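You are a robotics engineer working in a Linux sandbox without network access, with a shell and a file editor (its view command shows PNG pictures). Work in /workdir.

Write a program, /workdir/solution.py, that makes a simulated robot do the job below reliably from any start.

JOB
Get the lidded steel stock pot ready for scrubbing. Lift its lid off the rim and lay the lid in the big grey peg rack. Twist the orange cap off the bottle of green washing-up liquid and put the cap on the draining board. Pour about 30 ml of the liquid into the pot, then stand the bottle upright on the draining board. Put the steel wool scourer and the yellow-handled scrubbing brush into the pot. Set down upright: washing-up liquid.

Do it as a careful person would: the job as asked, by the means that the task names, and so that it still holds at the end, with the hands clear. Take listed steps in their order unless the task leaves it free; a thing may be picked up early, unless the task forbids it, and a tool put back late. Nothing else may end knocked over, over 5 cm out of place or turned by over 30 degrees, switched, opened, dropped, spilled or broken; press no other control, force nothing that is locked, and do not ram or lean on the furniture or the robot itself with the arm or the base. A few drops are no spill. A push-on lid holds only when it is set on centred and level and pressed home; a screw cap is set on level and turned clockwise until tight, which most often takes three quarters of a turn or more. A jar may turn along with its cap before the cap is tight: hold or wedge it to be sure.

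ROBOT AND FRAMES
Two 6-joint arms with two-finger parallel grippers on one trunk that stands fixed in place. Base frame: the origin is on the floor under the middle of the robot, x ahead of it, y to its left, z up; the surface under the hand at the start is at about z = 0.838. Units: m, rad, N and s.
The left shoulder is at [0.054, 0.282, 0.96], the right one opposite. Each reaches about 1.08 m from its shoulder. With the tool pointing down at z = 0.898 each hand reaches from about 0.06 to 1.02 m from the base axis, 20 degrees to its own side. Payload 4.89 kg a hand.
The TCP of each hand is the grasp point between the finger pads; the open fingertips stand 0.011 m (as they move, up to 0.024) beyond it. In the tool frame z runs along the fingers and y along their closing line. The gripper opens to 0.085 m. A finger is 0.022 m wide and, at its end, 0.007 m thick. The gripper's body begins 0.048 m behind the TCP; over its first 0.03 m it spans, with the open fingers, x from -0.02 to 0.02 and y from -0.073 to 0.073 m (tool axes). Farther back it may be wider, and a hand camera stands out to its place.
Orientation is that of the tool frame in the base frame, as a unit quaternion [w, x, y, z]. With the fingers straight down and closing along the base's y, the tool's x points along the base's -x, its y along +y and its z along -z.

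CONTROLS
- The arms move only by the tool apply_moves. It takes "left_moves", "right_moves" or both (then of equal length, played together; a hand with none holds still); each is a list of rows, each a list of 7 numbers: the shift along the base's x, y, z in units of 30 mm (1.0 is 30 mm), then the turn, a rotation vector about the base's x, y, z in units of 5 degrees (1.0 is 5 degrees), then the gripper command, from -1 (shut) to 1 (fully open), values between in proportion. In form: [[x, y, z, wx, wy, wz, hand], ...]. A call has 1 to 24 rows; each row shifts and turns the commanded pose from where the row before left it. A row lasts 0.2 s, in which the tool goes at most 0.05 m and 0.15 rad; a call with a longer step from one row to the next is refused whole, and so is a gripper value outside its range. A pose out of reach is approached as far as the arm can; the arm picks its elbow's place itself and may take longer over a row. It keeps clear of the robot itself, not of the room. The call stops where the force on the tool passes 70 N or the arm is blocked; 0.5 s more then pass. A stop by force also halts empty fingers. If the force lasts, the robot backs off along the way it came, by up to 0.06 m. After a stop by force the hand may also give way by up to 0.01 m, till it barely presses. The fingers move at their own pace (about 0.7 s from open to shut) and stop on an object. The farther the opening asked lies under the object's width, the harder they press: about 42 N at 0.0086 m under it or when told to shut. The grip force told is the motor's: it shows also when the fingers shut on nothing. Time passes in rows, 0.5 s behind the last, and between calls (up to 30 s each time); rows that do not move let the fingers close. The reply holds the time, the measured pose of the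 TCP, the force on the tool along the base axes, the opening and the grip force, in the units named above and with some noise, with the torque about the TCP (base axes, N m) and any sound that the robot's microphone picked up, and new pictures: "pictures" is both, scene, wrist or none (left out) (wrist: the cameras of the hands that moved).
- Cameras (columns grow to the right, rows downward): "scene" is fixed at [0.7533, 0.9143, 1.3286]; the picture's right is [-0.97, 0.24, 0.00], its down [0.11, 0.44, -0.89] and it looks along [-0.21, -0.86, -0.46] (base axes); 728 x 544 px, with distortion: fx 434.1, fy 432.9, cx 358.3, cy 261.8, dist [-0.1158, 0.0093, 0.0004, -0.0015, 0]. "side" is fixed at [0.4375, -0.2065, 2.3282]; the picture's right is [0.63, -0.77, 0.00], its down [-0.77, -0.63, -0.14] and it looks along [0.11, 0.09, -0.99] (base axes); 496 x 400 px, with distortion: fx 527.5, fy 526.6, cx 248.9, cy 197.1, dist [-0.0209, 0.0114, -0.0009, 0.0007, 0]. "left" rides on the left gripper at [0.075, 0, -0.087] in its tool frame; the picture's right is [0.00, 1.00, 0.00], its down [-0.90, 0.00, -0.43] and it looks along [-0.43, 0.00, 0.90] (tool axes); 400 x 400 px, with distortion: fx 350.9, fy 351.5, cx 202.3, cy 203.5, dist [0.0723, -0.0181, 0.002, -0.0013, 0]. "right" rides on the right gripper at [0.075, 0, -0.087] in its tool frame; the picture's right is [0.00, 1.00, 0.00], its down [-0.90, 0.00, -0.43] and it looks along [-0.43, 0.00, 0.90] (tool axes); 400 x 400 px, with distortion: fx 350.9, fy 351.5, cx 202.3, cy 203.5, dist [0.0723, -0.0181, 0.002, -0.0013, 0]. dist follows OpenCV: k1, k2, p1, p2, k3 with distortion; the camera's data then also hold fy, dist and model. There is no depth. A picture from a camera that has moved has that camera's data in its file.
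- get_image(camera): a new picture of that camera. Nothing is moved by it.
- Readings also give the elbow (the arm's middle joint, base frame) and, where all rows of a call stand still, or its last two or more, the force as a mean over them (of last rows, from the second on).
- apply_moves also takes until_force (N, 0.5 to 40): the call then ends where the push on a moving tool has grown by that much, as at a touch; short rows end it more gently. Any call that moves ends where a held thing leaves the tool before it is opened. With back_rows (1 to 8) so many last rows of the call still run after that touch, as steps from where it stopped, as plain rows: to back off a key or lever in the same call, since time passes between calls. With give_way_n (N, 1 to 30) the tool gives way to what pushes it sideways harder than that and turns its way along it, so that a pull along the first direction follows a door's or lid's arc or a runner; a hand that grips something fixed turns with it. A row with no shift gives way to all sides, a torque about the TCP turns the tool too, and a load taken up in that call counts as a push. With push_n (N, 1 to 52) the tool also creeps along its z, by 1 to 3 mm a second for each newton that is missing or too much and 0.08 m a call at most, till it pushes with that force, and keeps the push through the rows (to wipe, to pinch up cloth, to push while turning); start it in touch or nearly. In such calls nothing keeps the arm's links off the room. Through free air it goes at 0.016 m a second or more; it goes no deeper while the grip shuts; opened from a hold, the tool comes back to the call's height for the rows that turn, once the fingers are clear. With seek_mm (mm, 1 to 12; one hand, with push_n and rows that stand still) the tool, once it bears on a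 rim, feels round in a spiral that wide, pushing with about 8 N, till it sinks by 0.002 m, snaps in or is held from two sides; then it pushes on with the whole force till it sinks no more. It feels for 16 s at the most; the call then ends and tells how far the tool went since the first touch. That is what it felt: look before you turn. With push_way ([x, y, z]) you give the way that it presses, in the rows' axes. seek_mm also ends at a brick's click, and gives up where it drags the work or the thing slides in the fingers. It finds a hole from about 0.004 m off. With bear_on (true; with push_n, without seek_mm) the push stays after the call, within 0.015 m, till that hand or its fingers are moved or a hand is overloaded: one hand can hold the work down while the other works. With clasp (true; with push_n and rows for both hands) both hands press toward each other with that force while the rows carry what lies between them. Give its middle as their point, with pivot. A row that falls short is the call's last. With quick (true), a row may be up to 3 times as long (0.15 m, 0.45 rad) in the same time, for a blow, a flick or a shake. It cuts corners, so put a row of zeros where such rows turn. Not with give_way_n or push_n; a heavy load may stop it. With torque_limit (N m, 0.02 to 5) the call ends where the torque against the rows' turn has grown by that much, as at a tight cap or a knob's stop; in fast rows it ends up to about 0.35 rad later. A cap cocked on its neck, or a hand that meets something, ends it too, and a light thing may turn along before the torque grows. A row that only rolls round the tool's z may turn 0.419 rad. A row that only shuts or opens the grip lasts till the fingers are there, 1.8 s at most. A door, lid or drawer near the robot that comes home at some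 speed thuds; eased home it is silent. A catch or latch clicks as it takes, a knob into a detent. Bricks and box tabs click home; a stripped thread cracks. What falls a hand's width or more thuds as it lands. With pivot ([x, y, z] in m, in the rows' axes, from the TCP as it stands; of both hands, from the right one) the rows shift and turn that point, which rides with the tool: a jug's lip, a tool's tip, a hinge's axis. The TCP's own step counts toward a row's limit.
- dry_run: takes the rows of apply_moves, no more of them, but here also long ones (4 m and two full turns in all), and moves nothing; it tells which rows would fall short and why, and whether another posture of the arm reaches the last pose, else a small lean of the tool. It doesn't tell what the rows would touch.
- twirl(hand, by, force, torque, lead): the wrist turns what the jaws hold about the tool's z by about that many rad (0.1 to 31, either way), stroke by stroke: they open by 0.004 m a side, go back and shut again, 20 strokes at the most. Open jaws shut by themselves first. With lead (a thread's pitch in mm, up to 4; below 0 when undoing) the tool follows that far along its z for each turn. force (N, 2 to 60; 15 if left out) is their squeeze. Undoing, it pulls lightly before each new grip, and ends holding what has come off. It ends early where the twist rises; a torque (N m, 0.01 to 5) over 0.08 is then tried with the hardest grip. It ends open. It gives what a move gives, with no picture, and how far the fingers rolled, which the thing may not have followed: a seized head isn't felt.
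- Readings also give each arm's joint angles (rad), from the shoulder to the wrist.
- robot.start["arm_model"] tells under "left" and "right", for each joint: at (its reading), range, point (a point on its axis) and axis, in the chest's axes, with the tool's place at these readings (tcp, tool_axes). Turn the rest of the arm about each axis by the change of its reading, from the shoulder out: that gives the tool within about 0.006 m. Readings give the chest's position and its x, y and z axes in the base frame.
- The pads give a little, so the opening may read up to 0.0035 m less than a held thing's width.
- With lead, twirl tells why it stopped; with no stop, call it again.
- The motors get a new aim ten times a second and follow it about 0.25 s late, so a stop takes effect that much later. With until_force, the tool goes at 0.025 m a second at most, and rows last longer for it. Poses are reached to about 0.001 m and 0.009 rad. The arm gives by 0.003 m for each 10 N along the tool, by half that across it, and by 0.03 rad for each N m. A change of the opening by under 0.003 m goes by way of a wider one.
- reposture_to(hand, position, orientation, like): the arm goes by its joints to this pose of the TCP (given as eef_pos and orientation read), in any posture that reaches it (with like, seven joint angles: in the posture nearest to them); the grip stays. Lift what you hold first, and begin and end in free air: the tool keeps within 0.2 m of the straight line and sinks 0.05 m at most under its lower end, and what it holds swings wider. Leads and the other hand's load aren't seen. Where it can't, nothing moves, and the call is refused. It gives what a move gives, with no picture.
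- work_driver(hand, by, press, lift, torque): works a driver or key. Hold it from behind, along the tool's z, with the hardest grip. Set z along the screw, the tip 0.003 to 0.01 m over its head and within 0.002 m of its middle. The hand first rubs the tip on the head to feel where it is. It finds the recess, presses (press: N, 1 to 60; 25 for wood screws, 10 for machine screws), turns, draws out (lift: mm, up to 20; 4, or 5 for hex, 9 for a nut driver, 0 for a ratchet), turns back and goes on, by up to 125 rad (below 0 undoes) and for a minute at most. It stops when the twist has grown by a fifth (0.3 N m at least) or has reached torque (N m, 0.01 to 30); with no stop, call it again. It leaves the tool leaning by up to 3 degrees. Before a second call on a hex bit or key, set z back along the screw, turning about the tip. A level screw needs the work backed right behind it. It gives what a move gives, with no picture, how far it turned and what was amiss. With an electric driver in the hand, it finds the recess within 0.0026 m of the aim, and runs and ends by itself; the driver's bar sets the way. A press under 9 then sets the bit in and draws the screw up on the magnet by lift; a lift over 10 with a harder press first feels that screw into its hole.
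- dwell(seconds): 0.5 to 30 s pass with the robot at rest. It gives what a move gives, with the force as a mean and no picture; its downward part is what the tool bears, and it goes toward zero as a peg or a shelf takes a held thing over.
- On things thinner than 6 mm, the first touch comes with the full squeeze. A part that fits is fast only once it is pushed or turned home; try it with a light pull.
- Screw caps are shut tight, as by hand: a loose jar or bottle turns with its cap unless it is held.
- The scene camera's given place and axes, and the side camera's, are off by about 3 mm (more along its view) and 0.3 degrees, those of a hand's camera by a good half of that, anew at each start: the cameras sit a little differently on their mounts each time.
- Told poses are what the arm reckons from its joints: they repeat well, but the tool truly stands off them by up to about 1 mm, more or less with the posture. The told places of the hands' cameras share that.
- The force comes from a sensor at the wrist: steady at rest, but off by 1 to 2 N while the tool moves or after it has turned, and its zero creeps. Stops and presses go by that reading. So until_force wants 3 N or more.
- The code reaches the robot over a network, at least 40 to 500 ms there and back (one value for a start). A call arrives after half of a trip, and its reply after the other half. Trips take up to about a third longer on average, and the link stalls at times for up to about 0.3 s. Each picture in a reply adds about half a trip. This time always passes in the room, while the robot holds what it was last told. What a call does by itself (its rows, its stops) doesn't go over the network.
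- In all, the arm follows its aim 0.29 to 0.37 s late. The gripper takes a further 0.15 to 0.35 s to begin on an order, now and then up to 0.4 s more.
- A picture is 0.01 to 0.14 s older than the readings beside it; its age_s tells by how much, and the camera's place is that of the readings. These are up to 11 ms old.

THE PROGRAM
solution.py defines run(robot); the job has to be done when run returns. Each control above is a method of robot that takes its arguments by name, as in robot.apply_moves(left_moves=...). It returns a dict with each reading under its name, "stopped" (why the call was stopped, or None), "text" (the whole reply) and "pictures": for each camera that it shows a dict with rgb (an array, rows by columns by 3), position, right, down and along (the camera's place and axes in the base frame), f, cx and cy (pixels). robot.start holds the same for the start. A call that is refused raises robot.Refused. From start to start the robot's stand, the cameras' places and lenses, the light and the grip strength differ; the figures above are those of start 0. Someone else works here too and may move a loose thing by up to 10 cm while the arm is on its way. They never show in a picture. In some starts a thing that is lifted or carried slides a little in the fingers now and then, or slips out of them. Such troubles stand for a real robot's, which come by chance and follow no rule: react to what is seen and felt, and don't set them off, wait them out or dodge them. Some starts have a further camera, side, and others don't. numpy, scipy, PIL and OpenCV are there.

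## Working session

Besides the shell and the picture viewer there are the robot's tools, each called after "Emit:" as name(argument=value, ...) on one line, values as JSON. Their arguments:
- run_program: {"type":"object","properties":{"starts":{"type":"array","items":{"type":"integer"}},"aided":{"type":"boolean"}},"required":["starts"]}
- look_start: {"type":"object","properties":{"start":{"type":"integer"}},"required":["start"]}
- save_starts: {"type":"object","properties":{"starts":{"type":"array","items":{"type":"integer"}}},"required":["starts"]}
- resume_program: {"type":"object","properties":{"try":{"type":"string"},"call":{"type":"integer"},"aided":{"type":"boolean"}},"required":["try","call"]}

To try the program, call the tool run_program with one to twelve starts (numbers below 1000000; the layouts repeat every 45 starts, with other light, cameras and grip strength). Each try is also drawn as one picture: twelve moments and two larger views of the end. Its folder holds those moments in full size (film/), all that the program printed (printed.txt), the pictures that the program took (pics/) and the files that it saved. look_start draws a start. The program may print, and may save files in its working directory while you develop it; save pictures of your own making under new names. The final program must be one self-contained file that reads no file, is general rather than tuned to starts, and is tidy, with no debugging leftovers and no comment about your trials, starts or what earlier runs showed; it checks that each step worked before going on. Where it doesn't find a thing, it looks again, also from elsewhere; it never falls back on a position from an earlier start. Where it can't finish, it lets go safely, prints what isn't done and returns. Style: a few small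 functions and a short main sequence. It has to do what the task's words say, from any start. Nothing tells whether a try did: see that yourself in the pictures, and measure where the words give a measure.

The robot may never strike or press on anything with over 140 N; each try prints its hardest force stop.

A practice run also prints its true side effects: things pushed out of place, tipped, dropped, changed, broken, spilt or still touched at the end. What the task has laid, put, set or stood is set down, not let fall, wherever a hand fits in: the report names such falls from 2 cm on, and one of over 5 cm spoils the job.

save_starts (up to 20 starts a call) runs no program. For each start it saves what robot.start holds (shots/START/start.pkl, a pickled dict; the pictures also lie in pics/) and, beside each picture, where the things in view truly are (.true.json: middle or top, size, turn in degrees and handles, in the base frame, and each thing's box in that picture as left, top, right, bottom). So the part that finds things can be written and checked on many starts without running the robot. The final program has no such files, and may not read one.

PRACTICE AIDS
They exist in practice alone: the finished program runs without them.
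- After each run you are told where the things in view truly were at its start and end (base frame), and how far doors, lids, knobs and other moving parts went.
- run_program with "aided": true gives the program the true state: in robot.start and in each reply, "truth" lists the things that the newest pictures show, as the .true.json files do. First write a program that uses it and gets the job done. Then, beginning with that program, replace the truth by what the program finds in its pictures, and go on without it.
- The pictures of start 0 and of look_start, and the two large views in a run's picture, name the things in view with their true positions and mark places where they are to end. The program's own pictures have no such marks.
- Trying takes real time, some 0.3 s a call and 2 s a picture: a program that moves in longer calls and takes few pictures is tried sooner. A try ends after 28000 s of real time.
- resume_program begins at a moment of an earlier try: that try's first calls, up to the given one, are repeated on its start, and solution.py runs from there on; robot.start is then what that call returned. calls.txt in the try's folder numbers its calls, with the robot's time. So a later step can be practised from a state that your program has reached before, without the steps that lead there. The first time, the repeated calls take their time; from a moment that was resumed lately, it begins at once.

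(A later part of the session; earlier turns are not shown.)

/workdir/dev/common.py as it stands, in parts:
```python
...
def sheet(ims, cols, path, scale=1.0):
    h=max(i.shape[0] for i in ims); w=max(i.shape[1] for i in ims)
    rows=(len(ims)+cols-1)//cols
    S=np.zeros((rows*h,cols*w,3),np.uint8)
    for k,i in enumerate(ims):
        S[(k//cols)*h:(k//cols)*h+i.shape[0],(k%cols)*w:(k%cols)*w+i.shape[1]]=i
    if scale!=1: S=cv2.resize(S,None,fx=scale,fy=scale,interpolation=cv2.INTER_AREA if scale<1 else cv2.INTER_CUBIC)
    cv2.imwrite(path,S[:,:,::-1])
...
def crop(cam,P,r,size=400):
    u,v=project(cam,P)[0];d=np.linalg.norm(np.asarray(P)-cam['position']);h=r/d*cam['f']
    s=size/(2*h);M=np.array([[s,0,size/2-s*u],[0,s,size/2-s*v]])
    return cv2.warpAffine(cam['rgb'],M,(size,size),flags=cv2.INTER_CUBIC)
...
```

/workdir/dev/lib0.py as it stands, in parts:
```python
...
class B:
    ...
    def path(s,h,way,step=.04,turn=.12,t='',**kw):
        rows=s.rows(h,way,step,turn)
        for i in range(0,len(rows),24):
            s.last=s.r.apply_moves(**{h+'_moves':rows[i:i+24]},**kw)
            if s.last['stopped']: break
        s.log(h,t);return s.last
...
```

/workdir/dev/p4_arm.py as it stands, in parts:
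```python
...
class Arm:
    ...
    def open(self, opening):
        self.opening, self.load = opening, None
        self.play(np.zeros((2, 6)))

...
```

View /workdir/runs/016_start203/film.png

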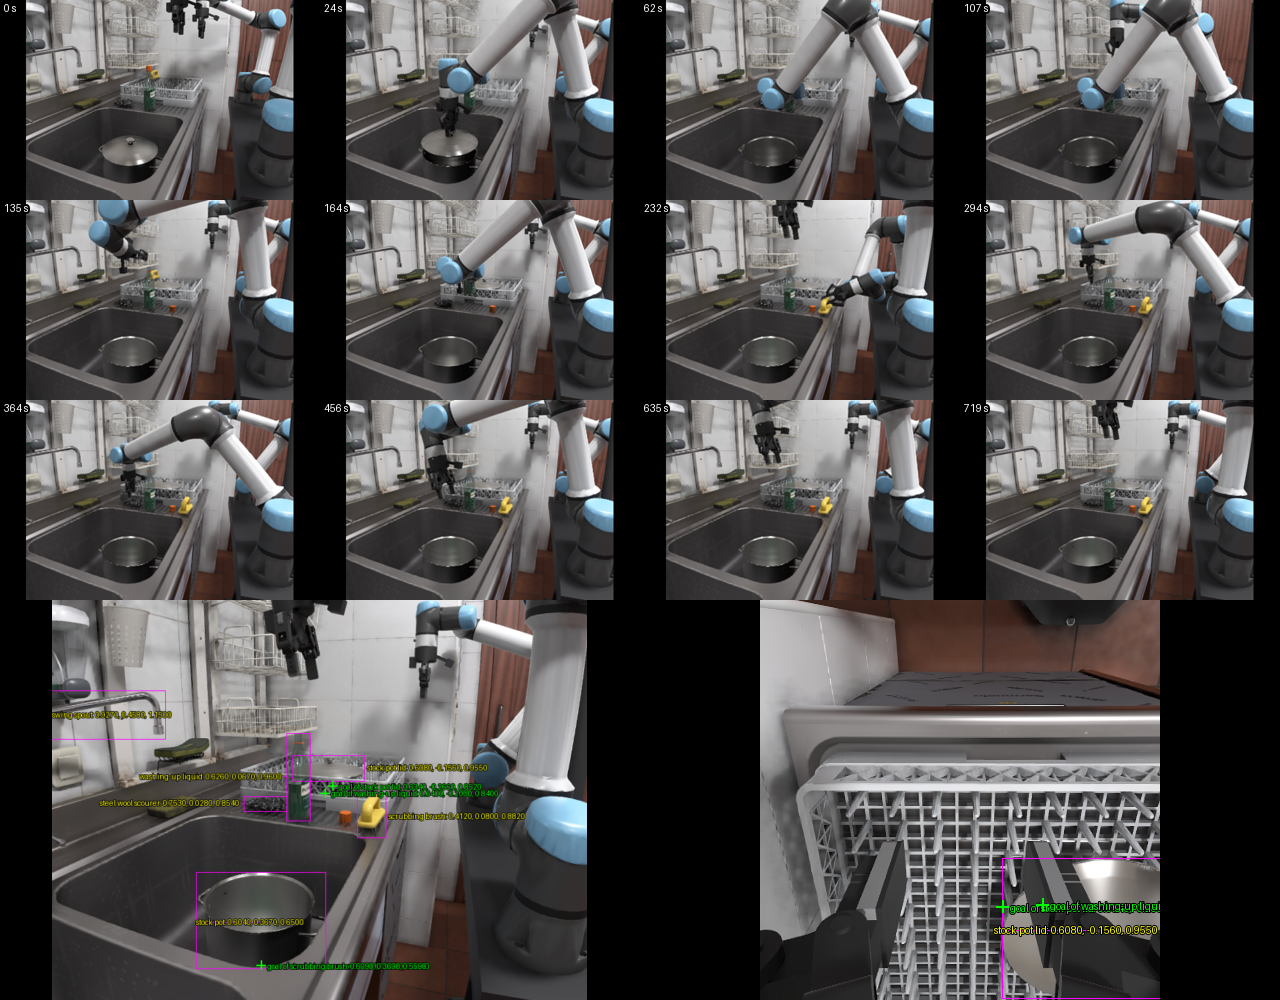

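```bash
cd /workdir; ls runs/016_start203 runs/016_start203/pics | head -120; sed -n 125,175p runs/016_start203/calls.txt | cut -c1-260
```

```text
runs/016_start203:
calls.txt
film
film.png
pics
printed.txt
solution.py

runs/016_start203/pics:
000_left.json
000_left.png
000_right.json
000_right.png
000_scene.json
000_scene.png
000_side.json
000_side.png
003_right.json
003_right.png
007_left.json
007_left.png
009_left.json
009_left.png
012_left.json
012_left.png
033_left.json
033_left.png
037_left.json
037_left.png
039_left.json
039_left.png
040_left.json
040_left.png
049_right.json
049_right.png
051_right.json
051_right.png
072_right.json
072_right.png
080_left.json
080_left.png
085_left.json
085_left.png
087_left.json
087_left.png
089_left.json
089_left.png
095_scene.json
095_scene.png
109_left.json
109_left.png
111_left.json
111_left.png
112_left.json
112_left.png
118_right.json
118_right.png
121_right.json
121_right.png
123_right.json
123_right.png
132_right.json
132_right.png
144_right.json
144_right.png
150_left.json
150_left.png
154_left.json
154_left.png
159_left.json
159_left.png
163_left.json
163_left.png
165_left.json
165_left.png
176_left.json
176_left.png
180_left.json
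180_left.png
185_left.json
185_left.png
189_left.json
189_left.png
200_left.json
200_left.png
204_left.json
204_left.png
209_left.json
209_left.png
212_left.json
212_left.png
223_left.json
223_left.png
228_left.json
228_left.png
232_left.json
232_left.png
236_left.json
236_left.png
247_left.json
247_left.png
250_left.json
250_left.png
256_left.json
256_left.png
267_left.json
267_left.png
271_left.json
271_left.png
275_left.json
275_left.png
279_left.json
279_left.png
290_left.json
290_left.png
293_left.json
293_left.png
298_left.json
298_left.png
309_left.json
125 262.8 s get_image
126 266.2 s apply_moves
127 267.7 s apply_moves
128 269.4 s apply_moves
129 270.4 s apply_moves
130 270.8 s get_image
131 276.1 s apply_moves
132 277.2 s apply_moves
133 277.5 s get_image
134 280.4 s apply_moves
135 280.8 s get_image
136 283.6 s apply_moves
137 285.4 s dwell
138 286.5 s apply_moves
139 288.3 s dwell
140 293.8 s apply_moves
141 295.5 s apply_moves
142 299.4 s apply_moves
143 301.9 s apply_moves
144 303.6 s apply_moves
145 303.9 s get_image
146 306.4 s apply_moves
147 307.7 s apply_moves
148 309.1 s apply_moves
149 309.4 s get_image
150 311.6 s apply_moves
151 313.3 s apply_moves
152 314.8 s apply_moves
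153 315.1 s get_image
154 317.4 s apply_moves
155 319.1 s apply_moves
156 320.6 s apply_moves
157 320.9 s get_image
158 323.8 s dwell
159 324.9 s apply_moves
160 326.7 s dwell
161 332.1 s apply_moves
162 333.2 s apply_moves
163 335.7 s apply_moves
164 337.9 s apply_moves
165 339.5 s apply_moves
166 341.2 s apply_moves
167 341.5 s get_image
168 344.8 s apply_moves
169 347.2 s apply_moves
170 347.5 s get_image
171 350.9 s apply_moves
172 352.3 s apply_moves
173 354.0 s apply_moves
174 355.1 s apply_moves
175 355.4 s get_image
```

```bash
cd /workdir && cat > dev/sheet.py <<'E'
import sys,glob,os
from PIL import Image,ImageDraw
run,a,b=sys.argv[1],int(sys.argv[2]),int(sys.argv[3]); cols=int(sys.argv[4]) if len(sys.argv)>4 else 4
fs=[f for f in sorted(glob.glob(f'/workdir/runs/{run}/pics/*.png')) if a<=int(os.path.basename(f)[:3])<=b]
S=320
im=Image.new('RGB',(S*cols,S*((len(fs)+cols-1)//cols)))
for i,f in enumerate(fs):
    p=Image.open(f).convert('RGB').resize((S,S)); ImageDraw.Draw(p).text((3,3),os.path.basename(f),fill=(255,255,0)); im.paste(p,(i%cols*S,i//cols*S))
im.save('/tmp/sheet.png')
E
python3 dev/sheet.py 016_start203 150 212
```

```text
(no output)
```

View /tmp/sheet.png

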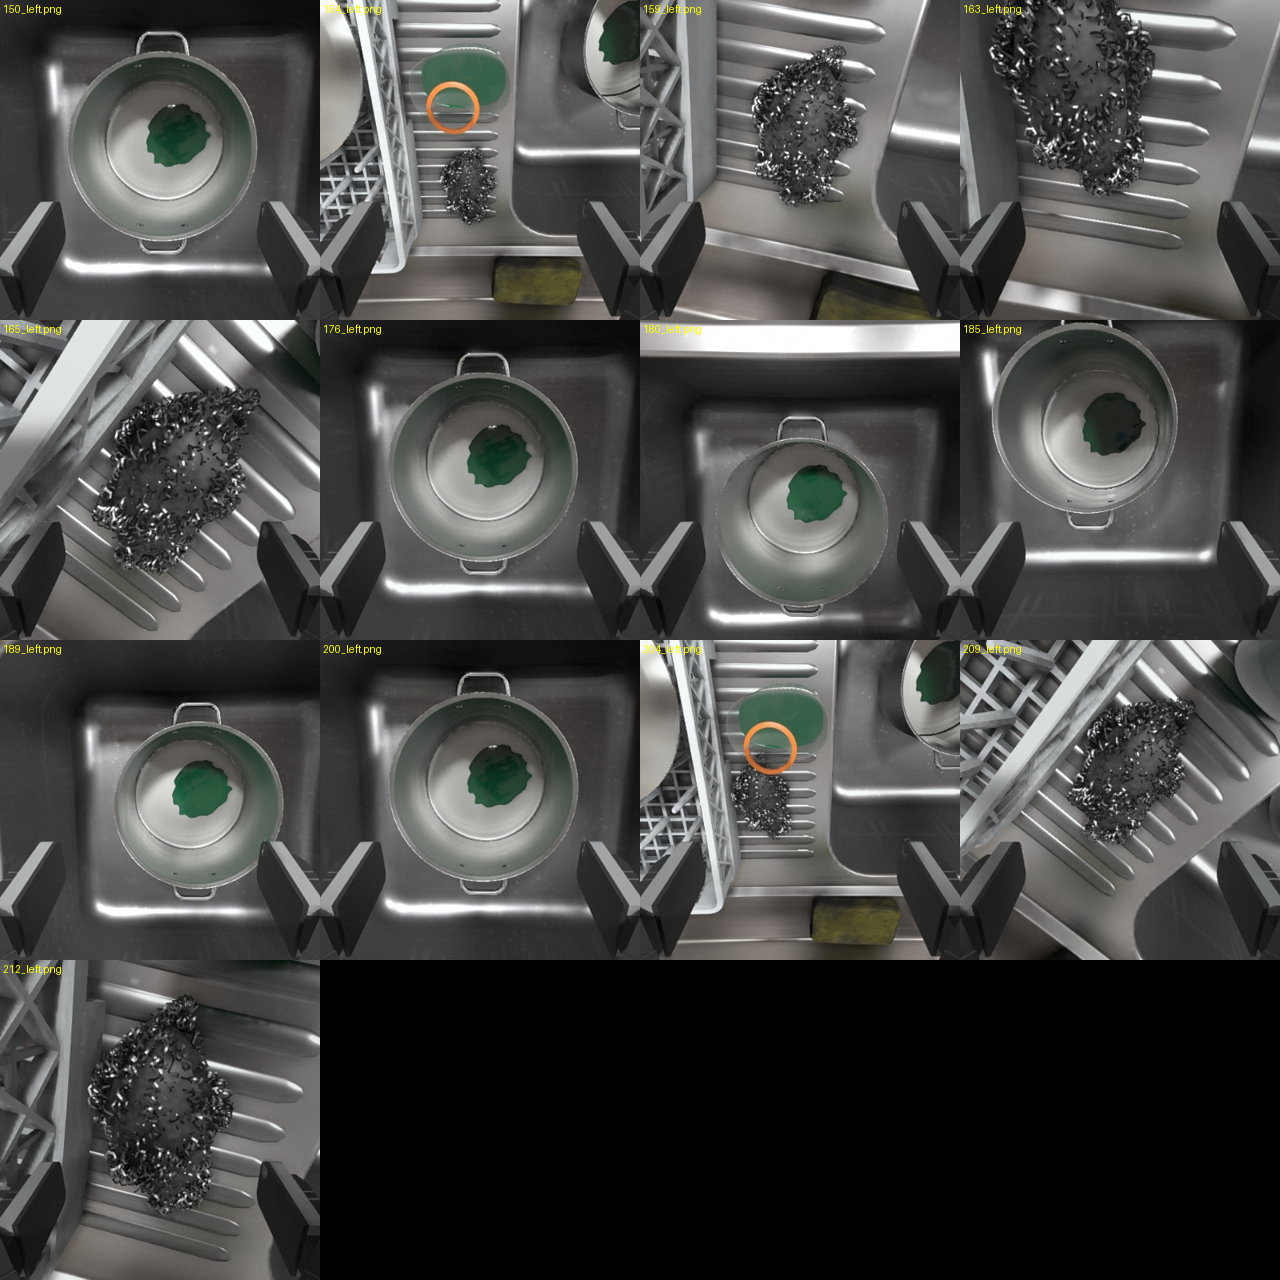

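```bash
cd /workdir && ls runs/016_start205/pics/*.png | xargs -n1 basename | tr '\n' ' '; echo; ls runs/016_start210/pics/*.png | xargs -n1 basename | tr '\n' ' '; echo;  ls runs/016_start202/pics/*.png | xargs -n1 basename | tr '\n' ' '; python3 dev/sheet.py 016_start205 175 240
```

```text
000_left.png 000_right.png 000_scene.png 000_side.png 003_right.png 007_left.png 009_left.png 012_left.png 033_left.png 037_left.png 039_left.png 040_left.png 048_right.png 050_right.png 072_right.png 079_left.png 084_left.png 086_left.png 087_left.png 094_scene.png 108_left.png 110_left.png 111_left.png 117_right.png 119_right.png 121_right.png 131_right.png 142_right.png 149_left.png 152_left.png 158_left.png 161_left.png 167_scene.png 180_left.png 182_left.png 188_left.png 190_left.png 192_left.png 197_scene.png 208_left.png 212_left.png 216_left.png 221_left.png 230_left.png 236_left.png 240_left.png 244_left.png 248_left.png 253_left.png 257_left.png 261_left.png 265_left.png 274_left.png 278_left.png 282_left.png 286_left.png 296_left.png 301_left.png 306_left.png 310_left.png 314_left.png 318_left.png 322_left.png 326_left.png 331_left.png 339_left.png 343_left.png 348_left.png 352_left.png 361_left.png 367_left.png 371_left.png 375_left.png 379_left.png 383_left.png 387_left.png 391_left.png 396_left.png 404_left.png 408_left.png 412_left.png 416_left.png 426_left.png 431_left.png 435_left.png 439_left.png 444_left.png 448_left.png 452_left.png 456_left.png 460_left.png 469_left.png 473_left.png 477_left.png 481_left.png 490_left.png 496_left.png 500_left.png 504_left.png 508_left.png 512_left.png 516_left.png 520_left.png 524_left.png 533_left.png 537_left.png 541_left.png 545_left.png 
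000_left.png 000_right.png 000_scene.png 000_side.png 003_right.png 007_left.png 009_left.png 012_left.png 033_left.png 037_left.png 039_left.png 040_left.png 048_right.png 050_right.png 072_right.png 079_left.png 084_left.png 086_left.png 087_left.png 094_scene.png 108_left.png 110_left.png 111_left.png 117_right.png 119_right.png 121_right.png 131_right.png 142_right.png 149_left.png 152_left.png 158_left.png 161_left.png 167_scene.png 179_left.png 183_left.png 188_left.png 192_left.png 203_left.png 206_left.png 208_left.png 211_left.png 213_left.png 216_left.png 226_left.png 230_left.png 234_left.png 239_left.png 249_left.png 253_left.png 255_left.png 257_left.png 259_left.png 262_left.png 272_left.png 276_left.png 281_left.png 285_left.png 295_left.png 299_left.png 301_left.png 303_left.png 305_left.png 308_left.png 318_left.png 322_left.png 326_left.png 330_left.png 341_left.png 344_left.png 346_left.png 348_left.png 351_left.png 354_left.png 363_left.png 368_left.png 372_left.png 376_left.png 386_left.png 390_left.png 392_left.png 394_left.png 396_left.png 399_left.png 409_left.png 413_left.png 417_left.png 421_left.png 
000_left.png 000_right.png 000_scene.png 000_side.png 003_right.png 007_left.png 009_left.png 012_left.png 034_left.png 038_left.png 040_left.png 041_left.png 050_right.png 052_right.png 074_right.png 081_left.png 086_left.png 088_left.png 089_left.png 096_scene.png 110_left.png 112_left.png 113_left.png 119_right.png 122_right.png 124_right.png 133_right.png 145_right.png 151_left.png 155_left.png 160_left.png 164_left.png 169_scene.png 182_left.png 186_left.png 189_left.png 191_left.png 193_left.png 196_left.png 199_left.png 209_left.png 212_left.png 215_left.png 218_left.png 220_left.png 222_left.png 225_left.png 235_left.png 237_left.png 242_left.png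 245_left.png 247_left.png 251_scene.png 261_left.png 
```

View /tmp/sheet.png

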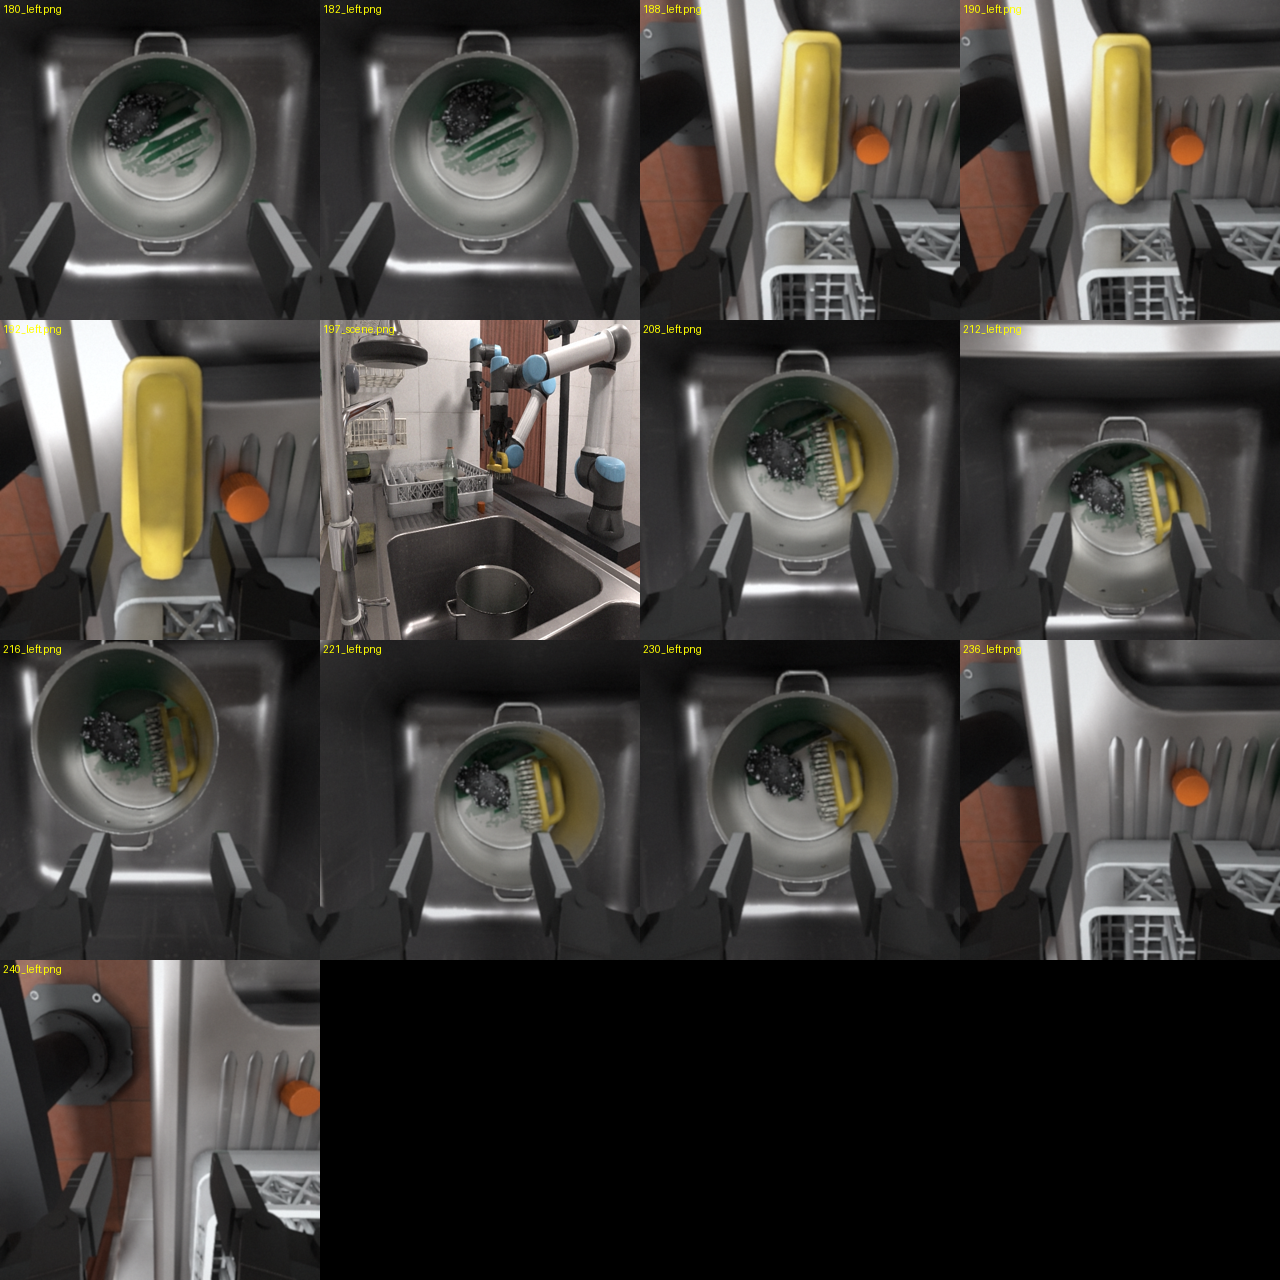

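```bash
cd /workdir && python3 dev/sheet.py 016_start210 150 216; sed -n 128,150p runs/016_start210/calls.txt; cp /tmp/sheet.png /tmp/sheet1.png;  python3 dev/sheet.py 016_start202 160 262 5
```

```text
128 238.6 s apply_moves
129 239.5 s apply_moves
130 239.5 s get_image
131 244.3 s apply_moves
132 245.2 s apply_moves
133 245.3 s get_image
134 250.1 s apply_moves
135 252.2 s apply_moves
136 253.9 s apply_moves
137 256.3 s apply_moves
138 256.3 s get_image
139 258.1 s apply_moves
140 259.7 s dwell
141 260.6 s apply_moves
142 262.1 s dwell
143 264.1 s apply_moves
144 269.4 s apply_moves
145 270.5 s apply_moves
146 272.6 s apply_moves
147 274.1 s apply_moves
148 275.7 s apply_moves
149 275.7 s get_image
150 278.0 s apply_moves
```

View /tmp/sheet1.png

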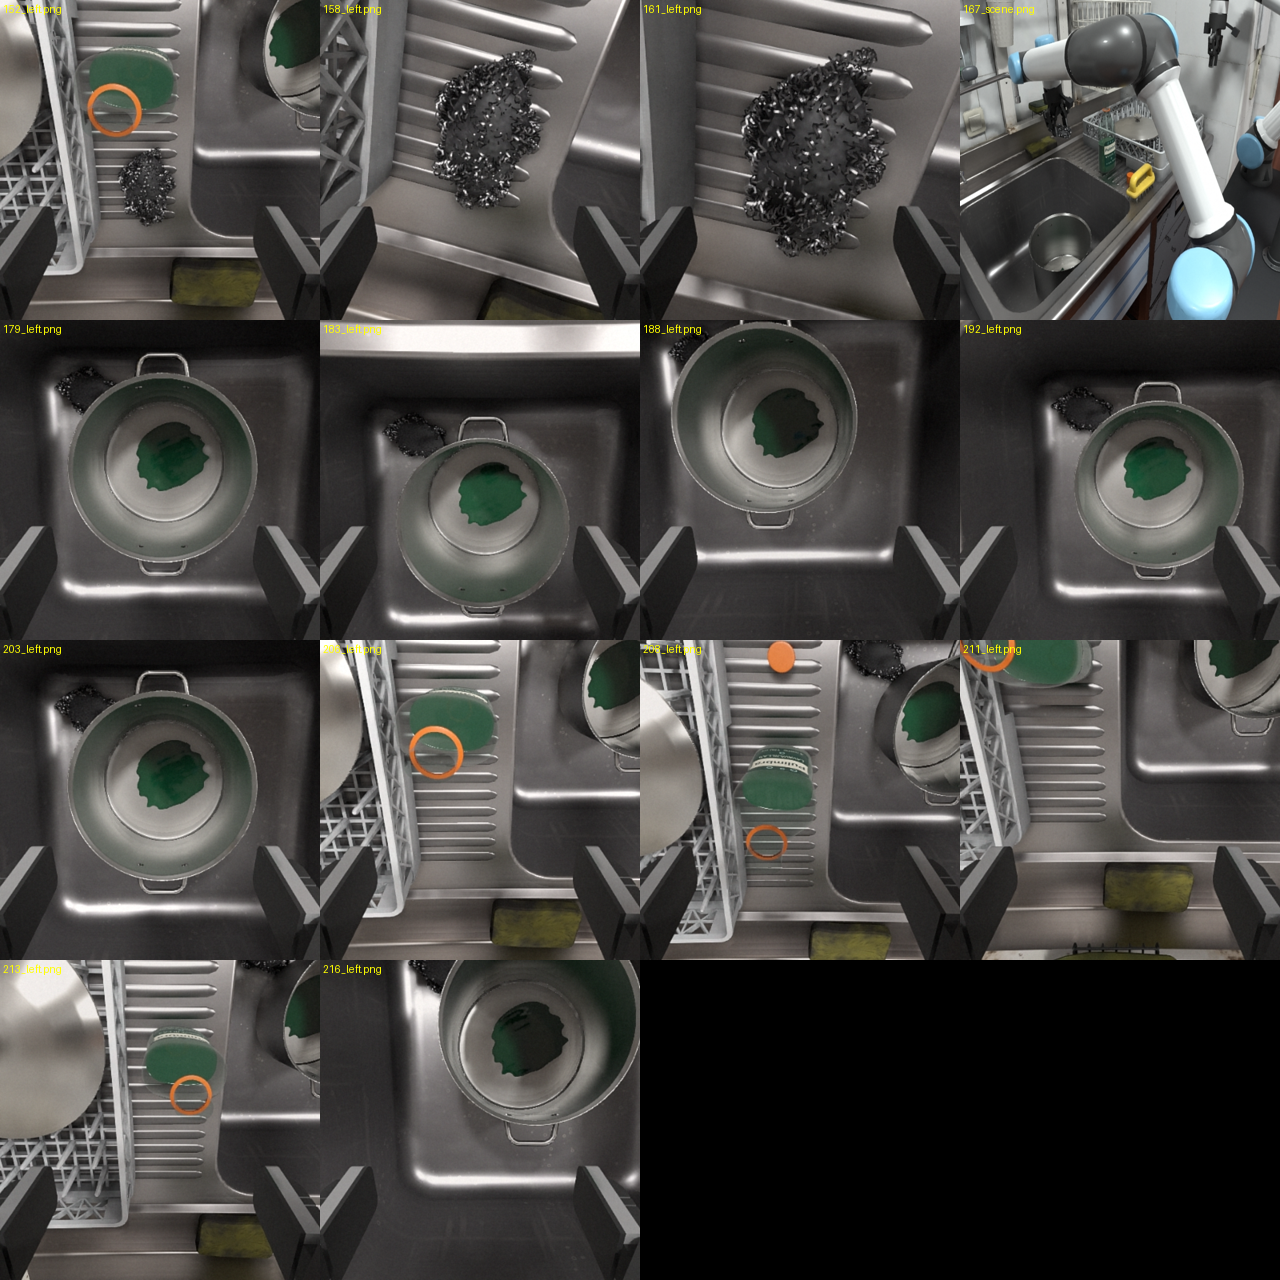

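View /tmp/sheet.png

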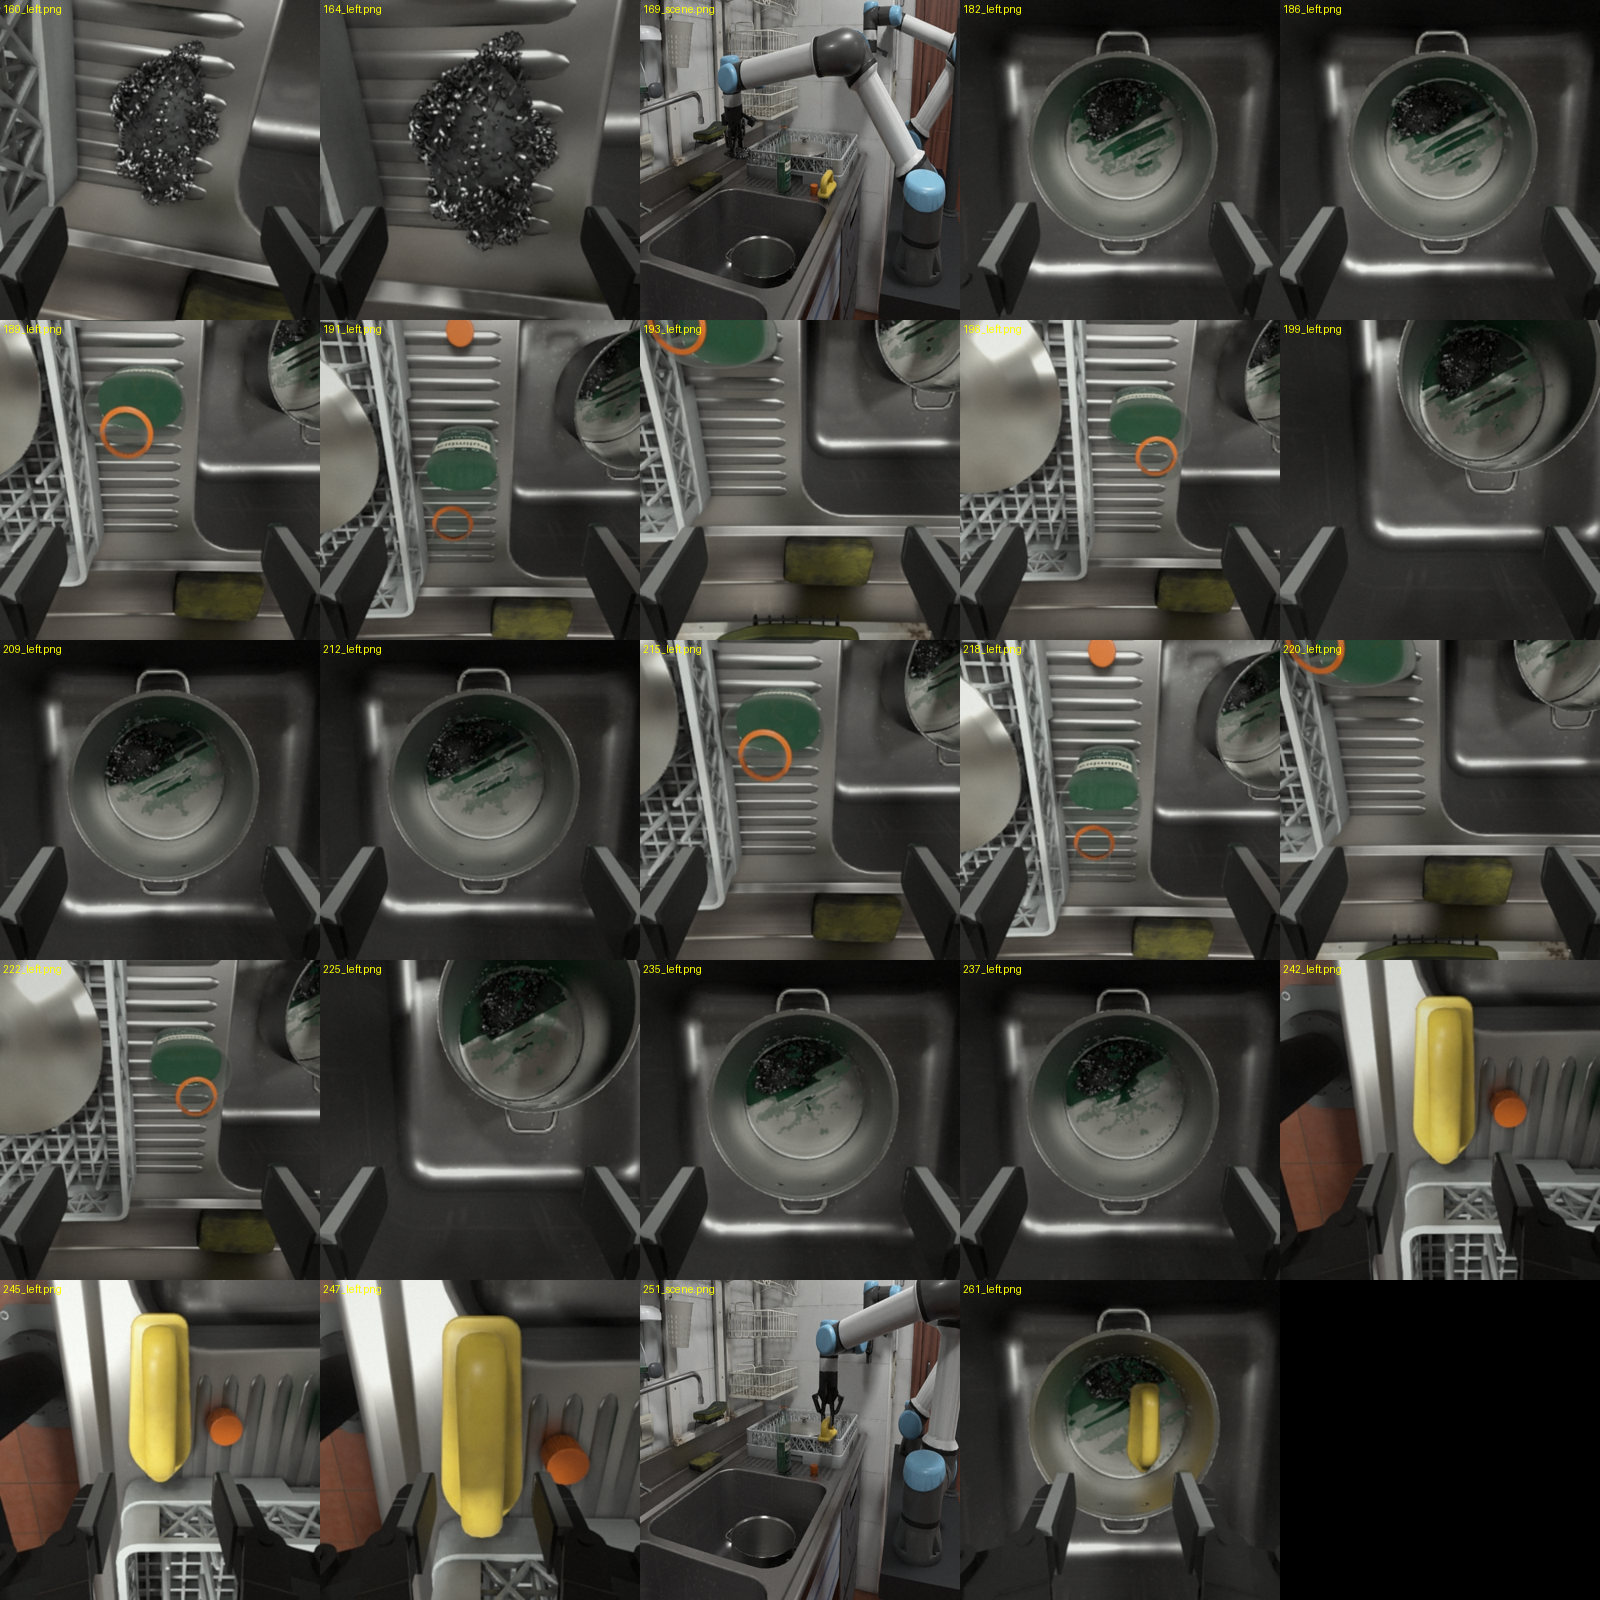

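```bash
cd /workdir && cat dev/slides.py; python3 dev/slides.py '0*' 2>&1 | tail -70; ls runs | tr '\n' ' '; ls dev; cat dev/wrap.py
```

```text
import re,sys,glob,numpy as np
for f in sorted(glob.glob(f'/workdir/runs/{sys.argv[1]}*/log.txt')):
    W={};held={};out=[]
    for l in open(f):
        m=re.match(r'\[(\d+) ([\d.]+)\]\s+TRUE (.*) \[(.*)\] (\S+) (\S+)',l)
        if m: W[m[3]]=(np.array(eval(m[4])),float(m[5]),float(m[6]));continue
        m=re.match(r'\[(\d+) ([\d.]+)\] mv (\w) \[(.*?)\].* gap ([\d.-]+)',l)
        if not m: continue
        h,p,g,t=m[3],np.array(eval(m[4])),float(m[5]),float(m[2])
        if h in held:
            n,d0,a0,g0,t0,z0=held[h];d=np.linalg.norm(W[n][0]-p);a=W[n][2]
            if g>g0+.008: del held[h];continue
            if abs(d-d0)>.004 or (abs(a-a0)>3.5 and (n!='washing-up liquid' or max(a,a0)<40)) or abs(g-g0)>.002:
                out.append(f'{n[-6:]}/{h}#{m[1]} +{t-t0:.0f}s dz{p[2]-z0:.2f} d{(d-d0)*1e3:+.0f} a{a0:.0f}>{a:.0f} g{(g-g0)*1e3:+.0f}')
            held[h]=(n,d,a,g,t0,z0)
            if g<.005: del held[h]
        else:
            for n,w in(('stock pot lid',.0408),('washing-up liquid',.054),('lid',.0324),('scrubbing brush',.023),('steel wool scourer',.064)):
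                if n in W and np.linalg.norm(W[n][0]-p)<.05 and abs(g-w)<.0035: held[h]=(n,np.linalg.norm(W[n][0]-p),W[n][2],g,t,p[2])
    print(f.split('/')[-2],' | '.join(out))
011_start1 ot lid/l#18 +11s dz0.32 d+2 a5>9 g-0 | courer/l#145 +9s dz0.14 d-1 a0>4 g+0
011_start2 liquid/l#75 +3s dz0.04 d-32 a0>1 g+2 | courer/l#145 +8s dz0.15 d+0 a2>6 g+0
011_start3 
012_start10 liquid/l#75 +2s dz0.04 d-24 a0>1 g+2 | liquid/l#77 +4s dz0.07 d+150 a1>4 g-55
012_start11 
012_start12 ot lid/l#17 +9s dz0.40 d+2 a3>7 g-0 | lid/r#49 +14s dz-0.18 d-4 a1>0 g+0
012_start13 
012_start14 
012_start15 
012_start2 liquid/l#78 +8s dz0.05 d-6 a0>0 g-1 |  brush/r#100 +9s dz0.04 d-0 a1>24 g-3 |  brush/l#157 +4s dz0.07 d+376 a1>106 g-26
012_start7  brush/r#99 +5s dz0.04 d-2 a1>23 g-4
012_start8 
012_start9 
013_start1 courer/l#136 +11s dz-0.06 d+3 a2>4 g-3 |  brush/l#162 +7s dz0.13 d+6 a0>4 g+0
013_start10 liquid/l#73 +2s dz0.09 d-5 a0>0 g-0
013_start11 
013_start12  brush/r#100 +9s dz0.11 d+0 a2>6 g-1 |  brush/l#159 +6s dz0.13 d+4 a0>3 g+0
013_start13 
013_start2  brush/r#100 +9s dz0.12 d-1 a1>21 g-4
013_start3 
013_start8 
013_start9 
014_start0 ot lid/l#14 +1s dz0.04 d+3 a3>11 g-1 | liquid/l#80 +14s dz0.09 d-5 a70>1 g+0 | liquid/l#108 +5s dz0.09 d-5 a0>0 g+0
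014_start1 liquid/l#77 +8s dz0.01 d-8 a0>70 g+0 |  brush/r#110 +10s dz0.12 d+0 a0>4 g-1 | courer/l#142 +5s dz-0.00 d-1 a1>5 g+0
014_start12 liquid/l#73 +2s dz0.09 d-22 a0>0 g+1 | liquid/l#103 +2s dz0.09 d-27 a0>0 g+1
014_start13 courer/l#145 +21s dz-0.28 d+1 a5>3 g-3
014_start3 liquid/l#108 +6s dz0.09 d-4 a0>0 g+0
014_start4 
014_start5 liquid/l#82 +24s dz0.00 d-5 a0>0 g+0 | liquid/l#108 +9s dz0.01 d-7 a1>70 g+0
014_start6 
014_start8 
014_start9 
015_start110 courer/l#140 +9s dz-0.06 d+3 a3>3 g-2 |  brush/l#166 +6s dz0.13 d+5 a0>3 g+0
015_start111  brush/l#166 +6s dz0.12 d+6 a1>4 g+0
015_start112 
015_start113 liquid/l#77 +8s dz0.02 d-5 a0>70 g+0 |  brush/r#109 +15s dz-0.08 d-1 a1>23 g-4 |  brush/l#165 +2s dz0.10 d+100 a10>3 g-26
015_start114 
015_start115 liquid/l#78 +16s dz0.09 d-5 a70>1 g-0 |  brush/r#104 +10s dz0.11 d-2 a1>21 g-4
015_start116 ot lid/l#21 +16s dz0.19 d-2 a7>0 g+0 | courer/l#140 +6s dz0.12 d-0 a0>4 g+0 |  brush/l#167 +6s dz0.12 d+8 a0>3 g+0
015_start117 liquid/l#74 +3s dz0.09 d-31 a0>1 g+2 |  brush/r#135 +10s dz0.12 d-1 a0>4 g-1 |  brush/l#197 +7s dz0.13 d+7 a0>4 g+0
015_start118 
015_start3 
015_start4 
015_start6 
002_start0 003_start0 004_start0 005_start0 006_start0 007_start0 008_start0 009_start1 009_start2 009_start3 009_start4 009_start5 009_start6 010_start1 010_start2 010_start3 010_start4 010_start5 010_start6 011_start1 011_start2 011_start3 012_start10 012_start11 012_start12 012_start13 012_start14 012_start15 012_start2 012_start7 012_start8 012_start9 013_start1 013_start10 013_start11 013_start12 013_start13 013_start2 013_start3 013_start8 013_start9 014_start0 014_start1 014_start12 014_start13 014_start3 014_start4 014_start5 014_start6 014_start8 014_start9 015_start110 015_start111 015_start112 015_start113 015_start114 015_start115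 015_start116 015_start117 015_start118 015_start3 015_start4 015_start6 016_start200 016_start201 016_start202 016_start203 016_start204 016_start205 016_start206 016_start207 016_start208 016_start209 016_start210 016_start211 cal.py
common.py
drop.py
dry.py
e1.py
e2.py
e3.py
e4.py
e5.py
e6.py
e7.py
e8.py
ed.py
k1.py
k2.py
kin.py
lg
lib0.py
mk.sh
off.py
p1_geometry.py
p2_pictures.py
p3_things.py
p4_arm.py
p5_job.py
plan.py
pos.py
potpics.py
puddle.py
replay.py
sheet.py
slides.py
t1.py
t10.py
t11.py
t12.py
t13.py
t14.py
t15.py
t16.py
t17.py
t18.py
t19.py
t2.py
t20.py
t21.py
t3.py
t4.py
t5.py
t6.py
t7.py
t8.py
t9.py
wrap.py


# ================= dev wrapper
import time, traceback
np.set_printoptions(precision=4,suppress=True,linewidth=200)
_log=open('log.txt','w',buffering=1);_W={};_S={'n':0,'clock':0,'t0':time.time()}
def log(*a): print(f"[{_S['n']} {_S['clock']:.1f}]",*a,file=_log)
def _truth(r):
    for t in r.get('truth',[]):
        if not all(k in t for k in('centre','yaw','tilt')): continue
        o=_W.get(t['name'])
        if not o or np.linalg.norm(np.subtract(o['centre'],t['centre']))>.0025 or abs(o['yaw']-t['yaw'])>1.5 or abs(o['tilt']-t['tilt'])>1.5:
            log('  TRUE',t['name'],t['centre'],t['yaw'],t['tilt']);_W[t['name']]=t
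class _Proxy:
    def __init__(s,r): s.r=r;s.start=r.start;s.Refused=r.Refused;_truth(r.start)
    def __getattr__(s,k):
        def call(**kw):
            r=getattr(s.r,k)(**kw);_S['n']+=1;_S['clock']=r.get('clock') or _S['clock'];_truth(r)
            if k!='get_image':
                h='right' if 'right_moves' in kw or kw.get('hand')=='right' else 'left'
                extra=[x for x in r['text'].split('\n') if not x.startswith(('left','right','chest','clock','stopped','hardest','stops so'))]
                log('mv' if k=='apply_moves' else k,h[0],r[h+'_eef_pos'],'F',r[h+'_wrist_force'],'gap',r[h+'_finger_gap'],('STOP '+r['stopped'][:150]) if r['stopped'] else '',('NOTE '+' | '.join(extra)[:300]) if extra else '')
            return r
        return call
_best=[]
def _wrapfit(f):
    def g(*a,**k):
        r=f(*a,**k);_best.append(r);return r
    return g
fit_pattern,fit_shape=_wrapfit(fit_pattern),_wrapfit(fit_shape)
def _wrapfind(f):
    def g(self,view,near,reach):
        _best.clear();t=time.process_time();r=f(self,view,near,reach)
        p,m=max(_best,key=lambda x:x[1]) if _best else (near,-1)
        log('FIND',self.name,'ok' if r else 'MISS',f'{m:.2f}',p.at,f'yaw {p.yaw:.1f} tilt {p.tilt:.1f} cpu {time.process_time()-t:.1f}');return r
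    return g
Patterned.find,Coloured.find=_wrapfind(Patterned.find),_wrapfind(Coloured.find)
_ll=liquid_level
def liquid_level(v,b):
    r=_ll(v,b);log('LEVEL',round(r,4));return r
_ti=Trouble.__init__
def _tinit(s,m): _ti(s,m);log('TROUBLE',m)
Trouble.__init__=_tinit
_ach=achieve
def achieve(job,step,done):
    log('=====',step.__name__,'real',round(time.time()-_S['t0']));return _ach(job,step,done)
_run=run
def run(robot):
    try: _run(_Proxy(robot))
    finally: log('===== end real',round(time.time()-_S['t0']))
```

```bash
cd /workdir && python3 -c "
from PIL import Image
im=Image.open('runs/016_start210/pics/167_scene.png'); print(im.size)
w,h=im.size
im.crop((int(.18*w),int(.22*h),int(.45*w),int(.5*h))).resize((700,560),Image.LANCZOS).save('/tmp/z.png')
"
```

```text
(728, 544)
```

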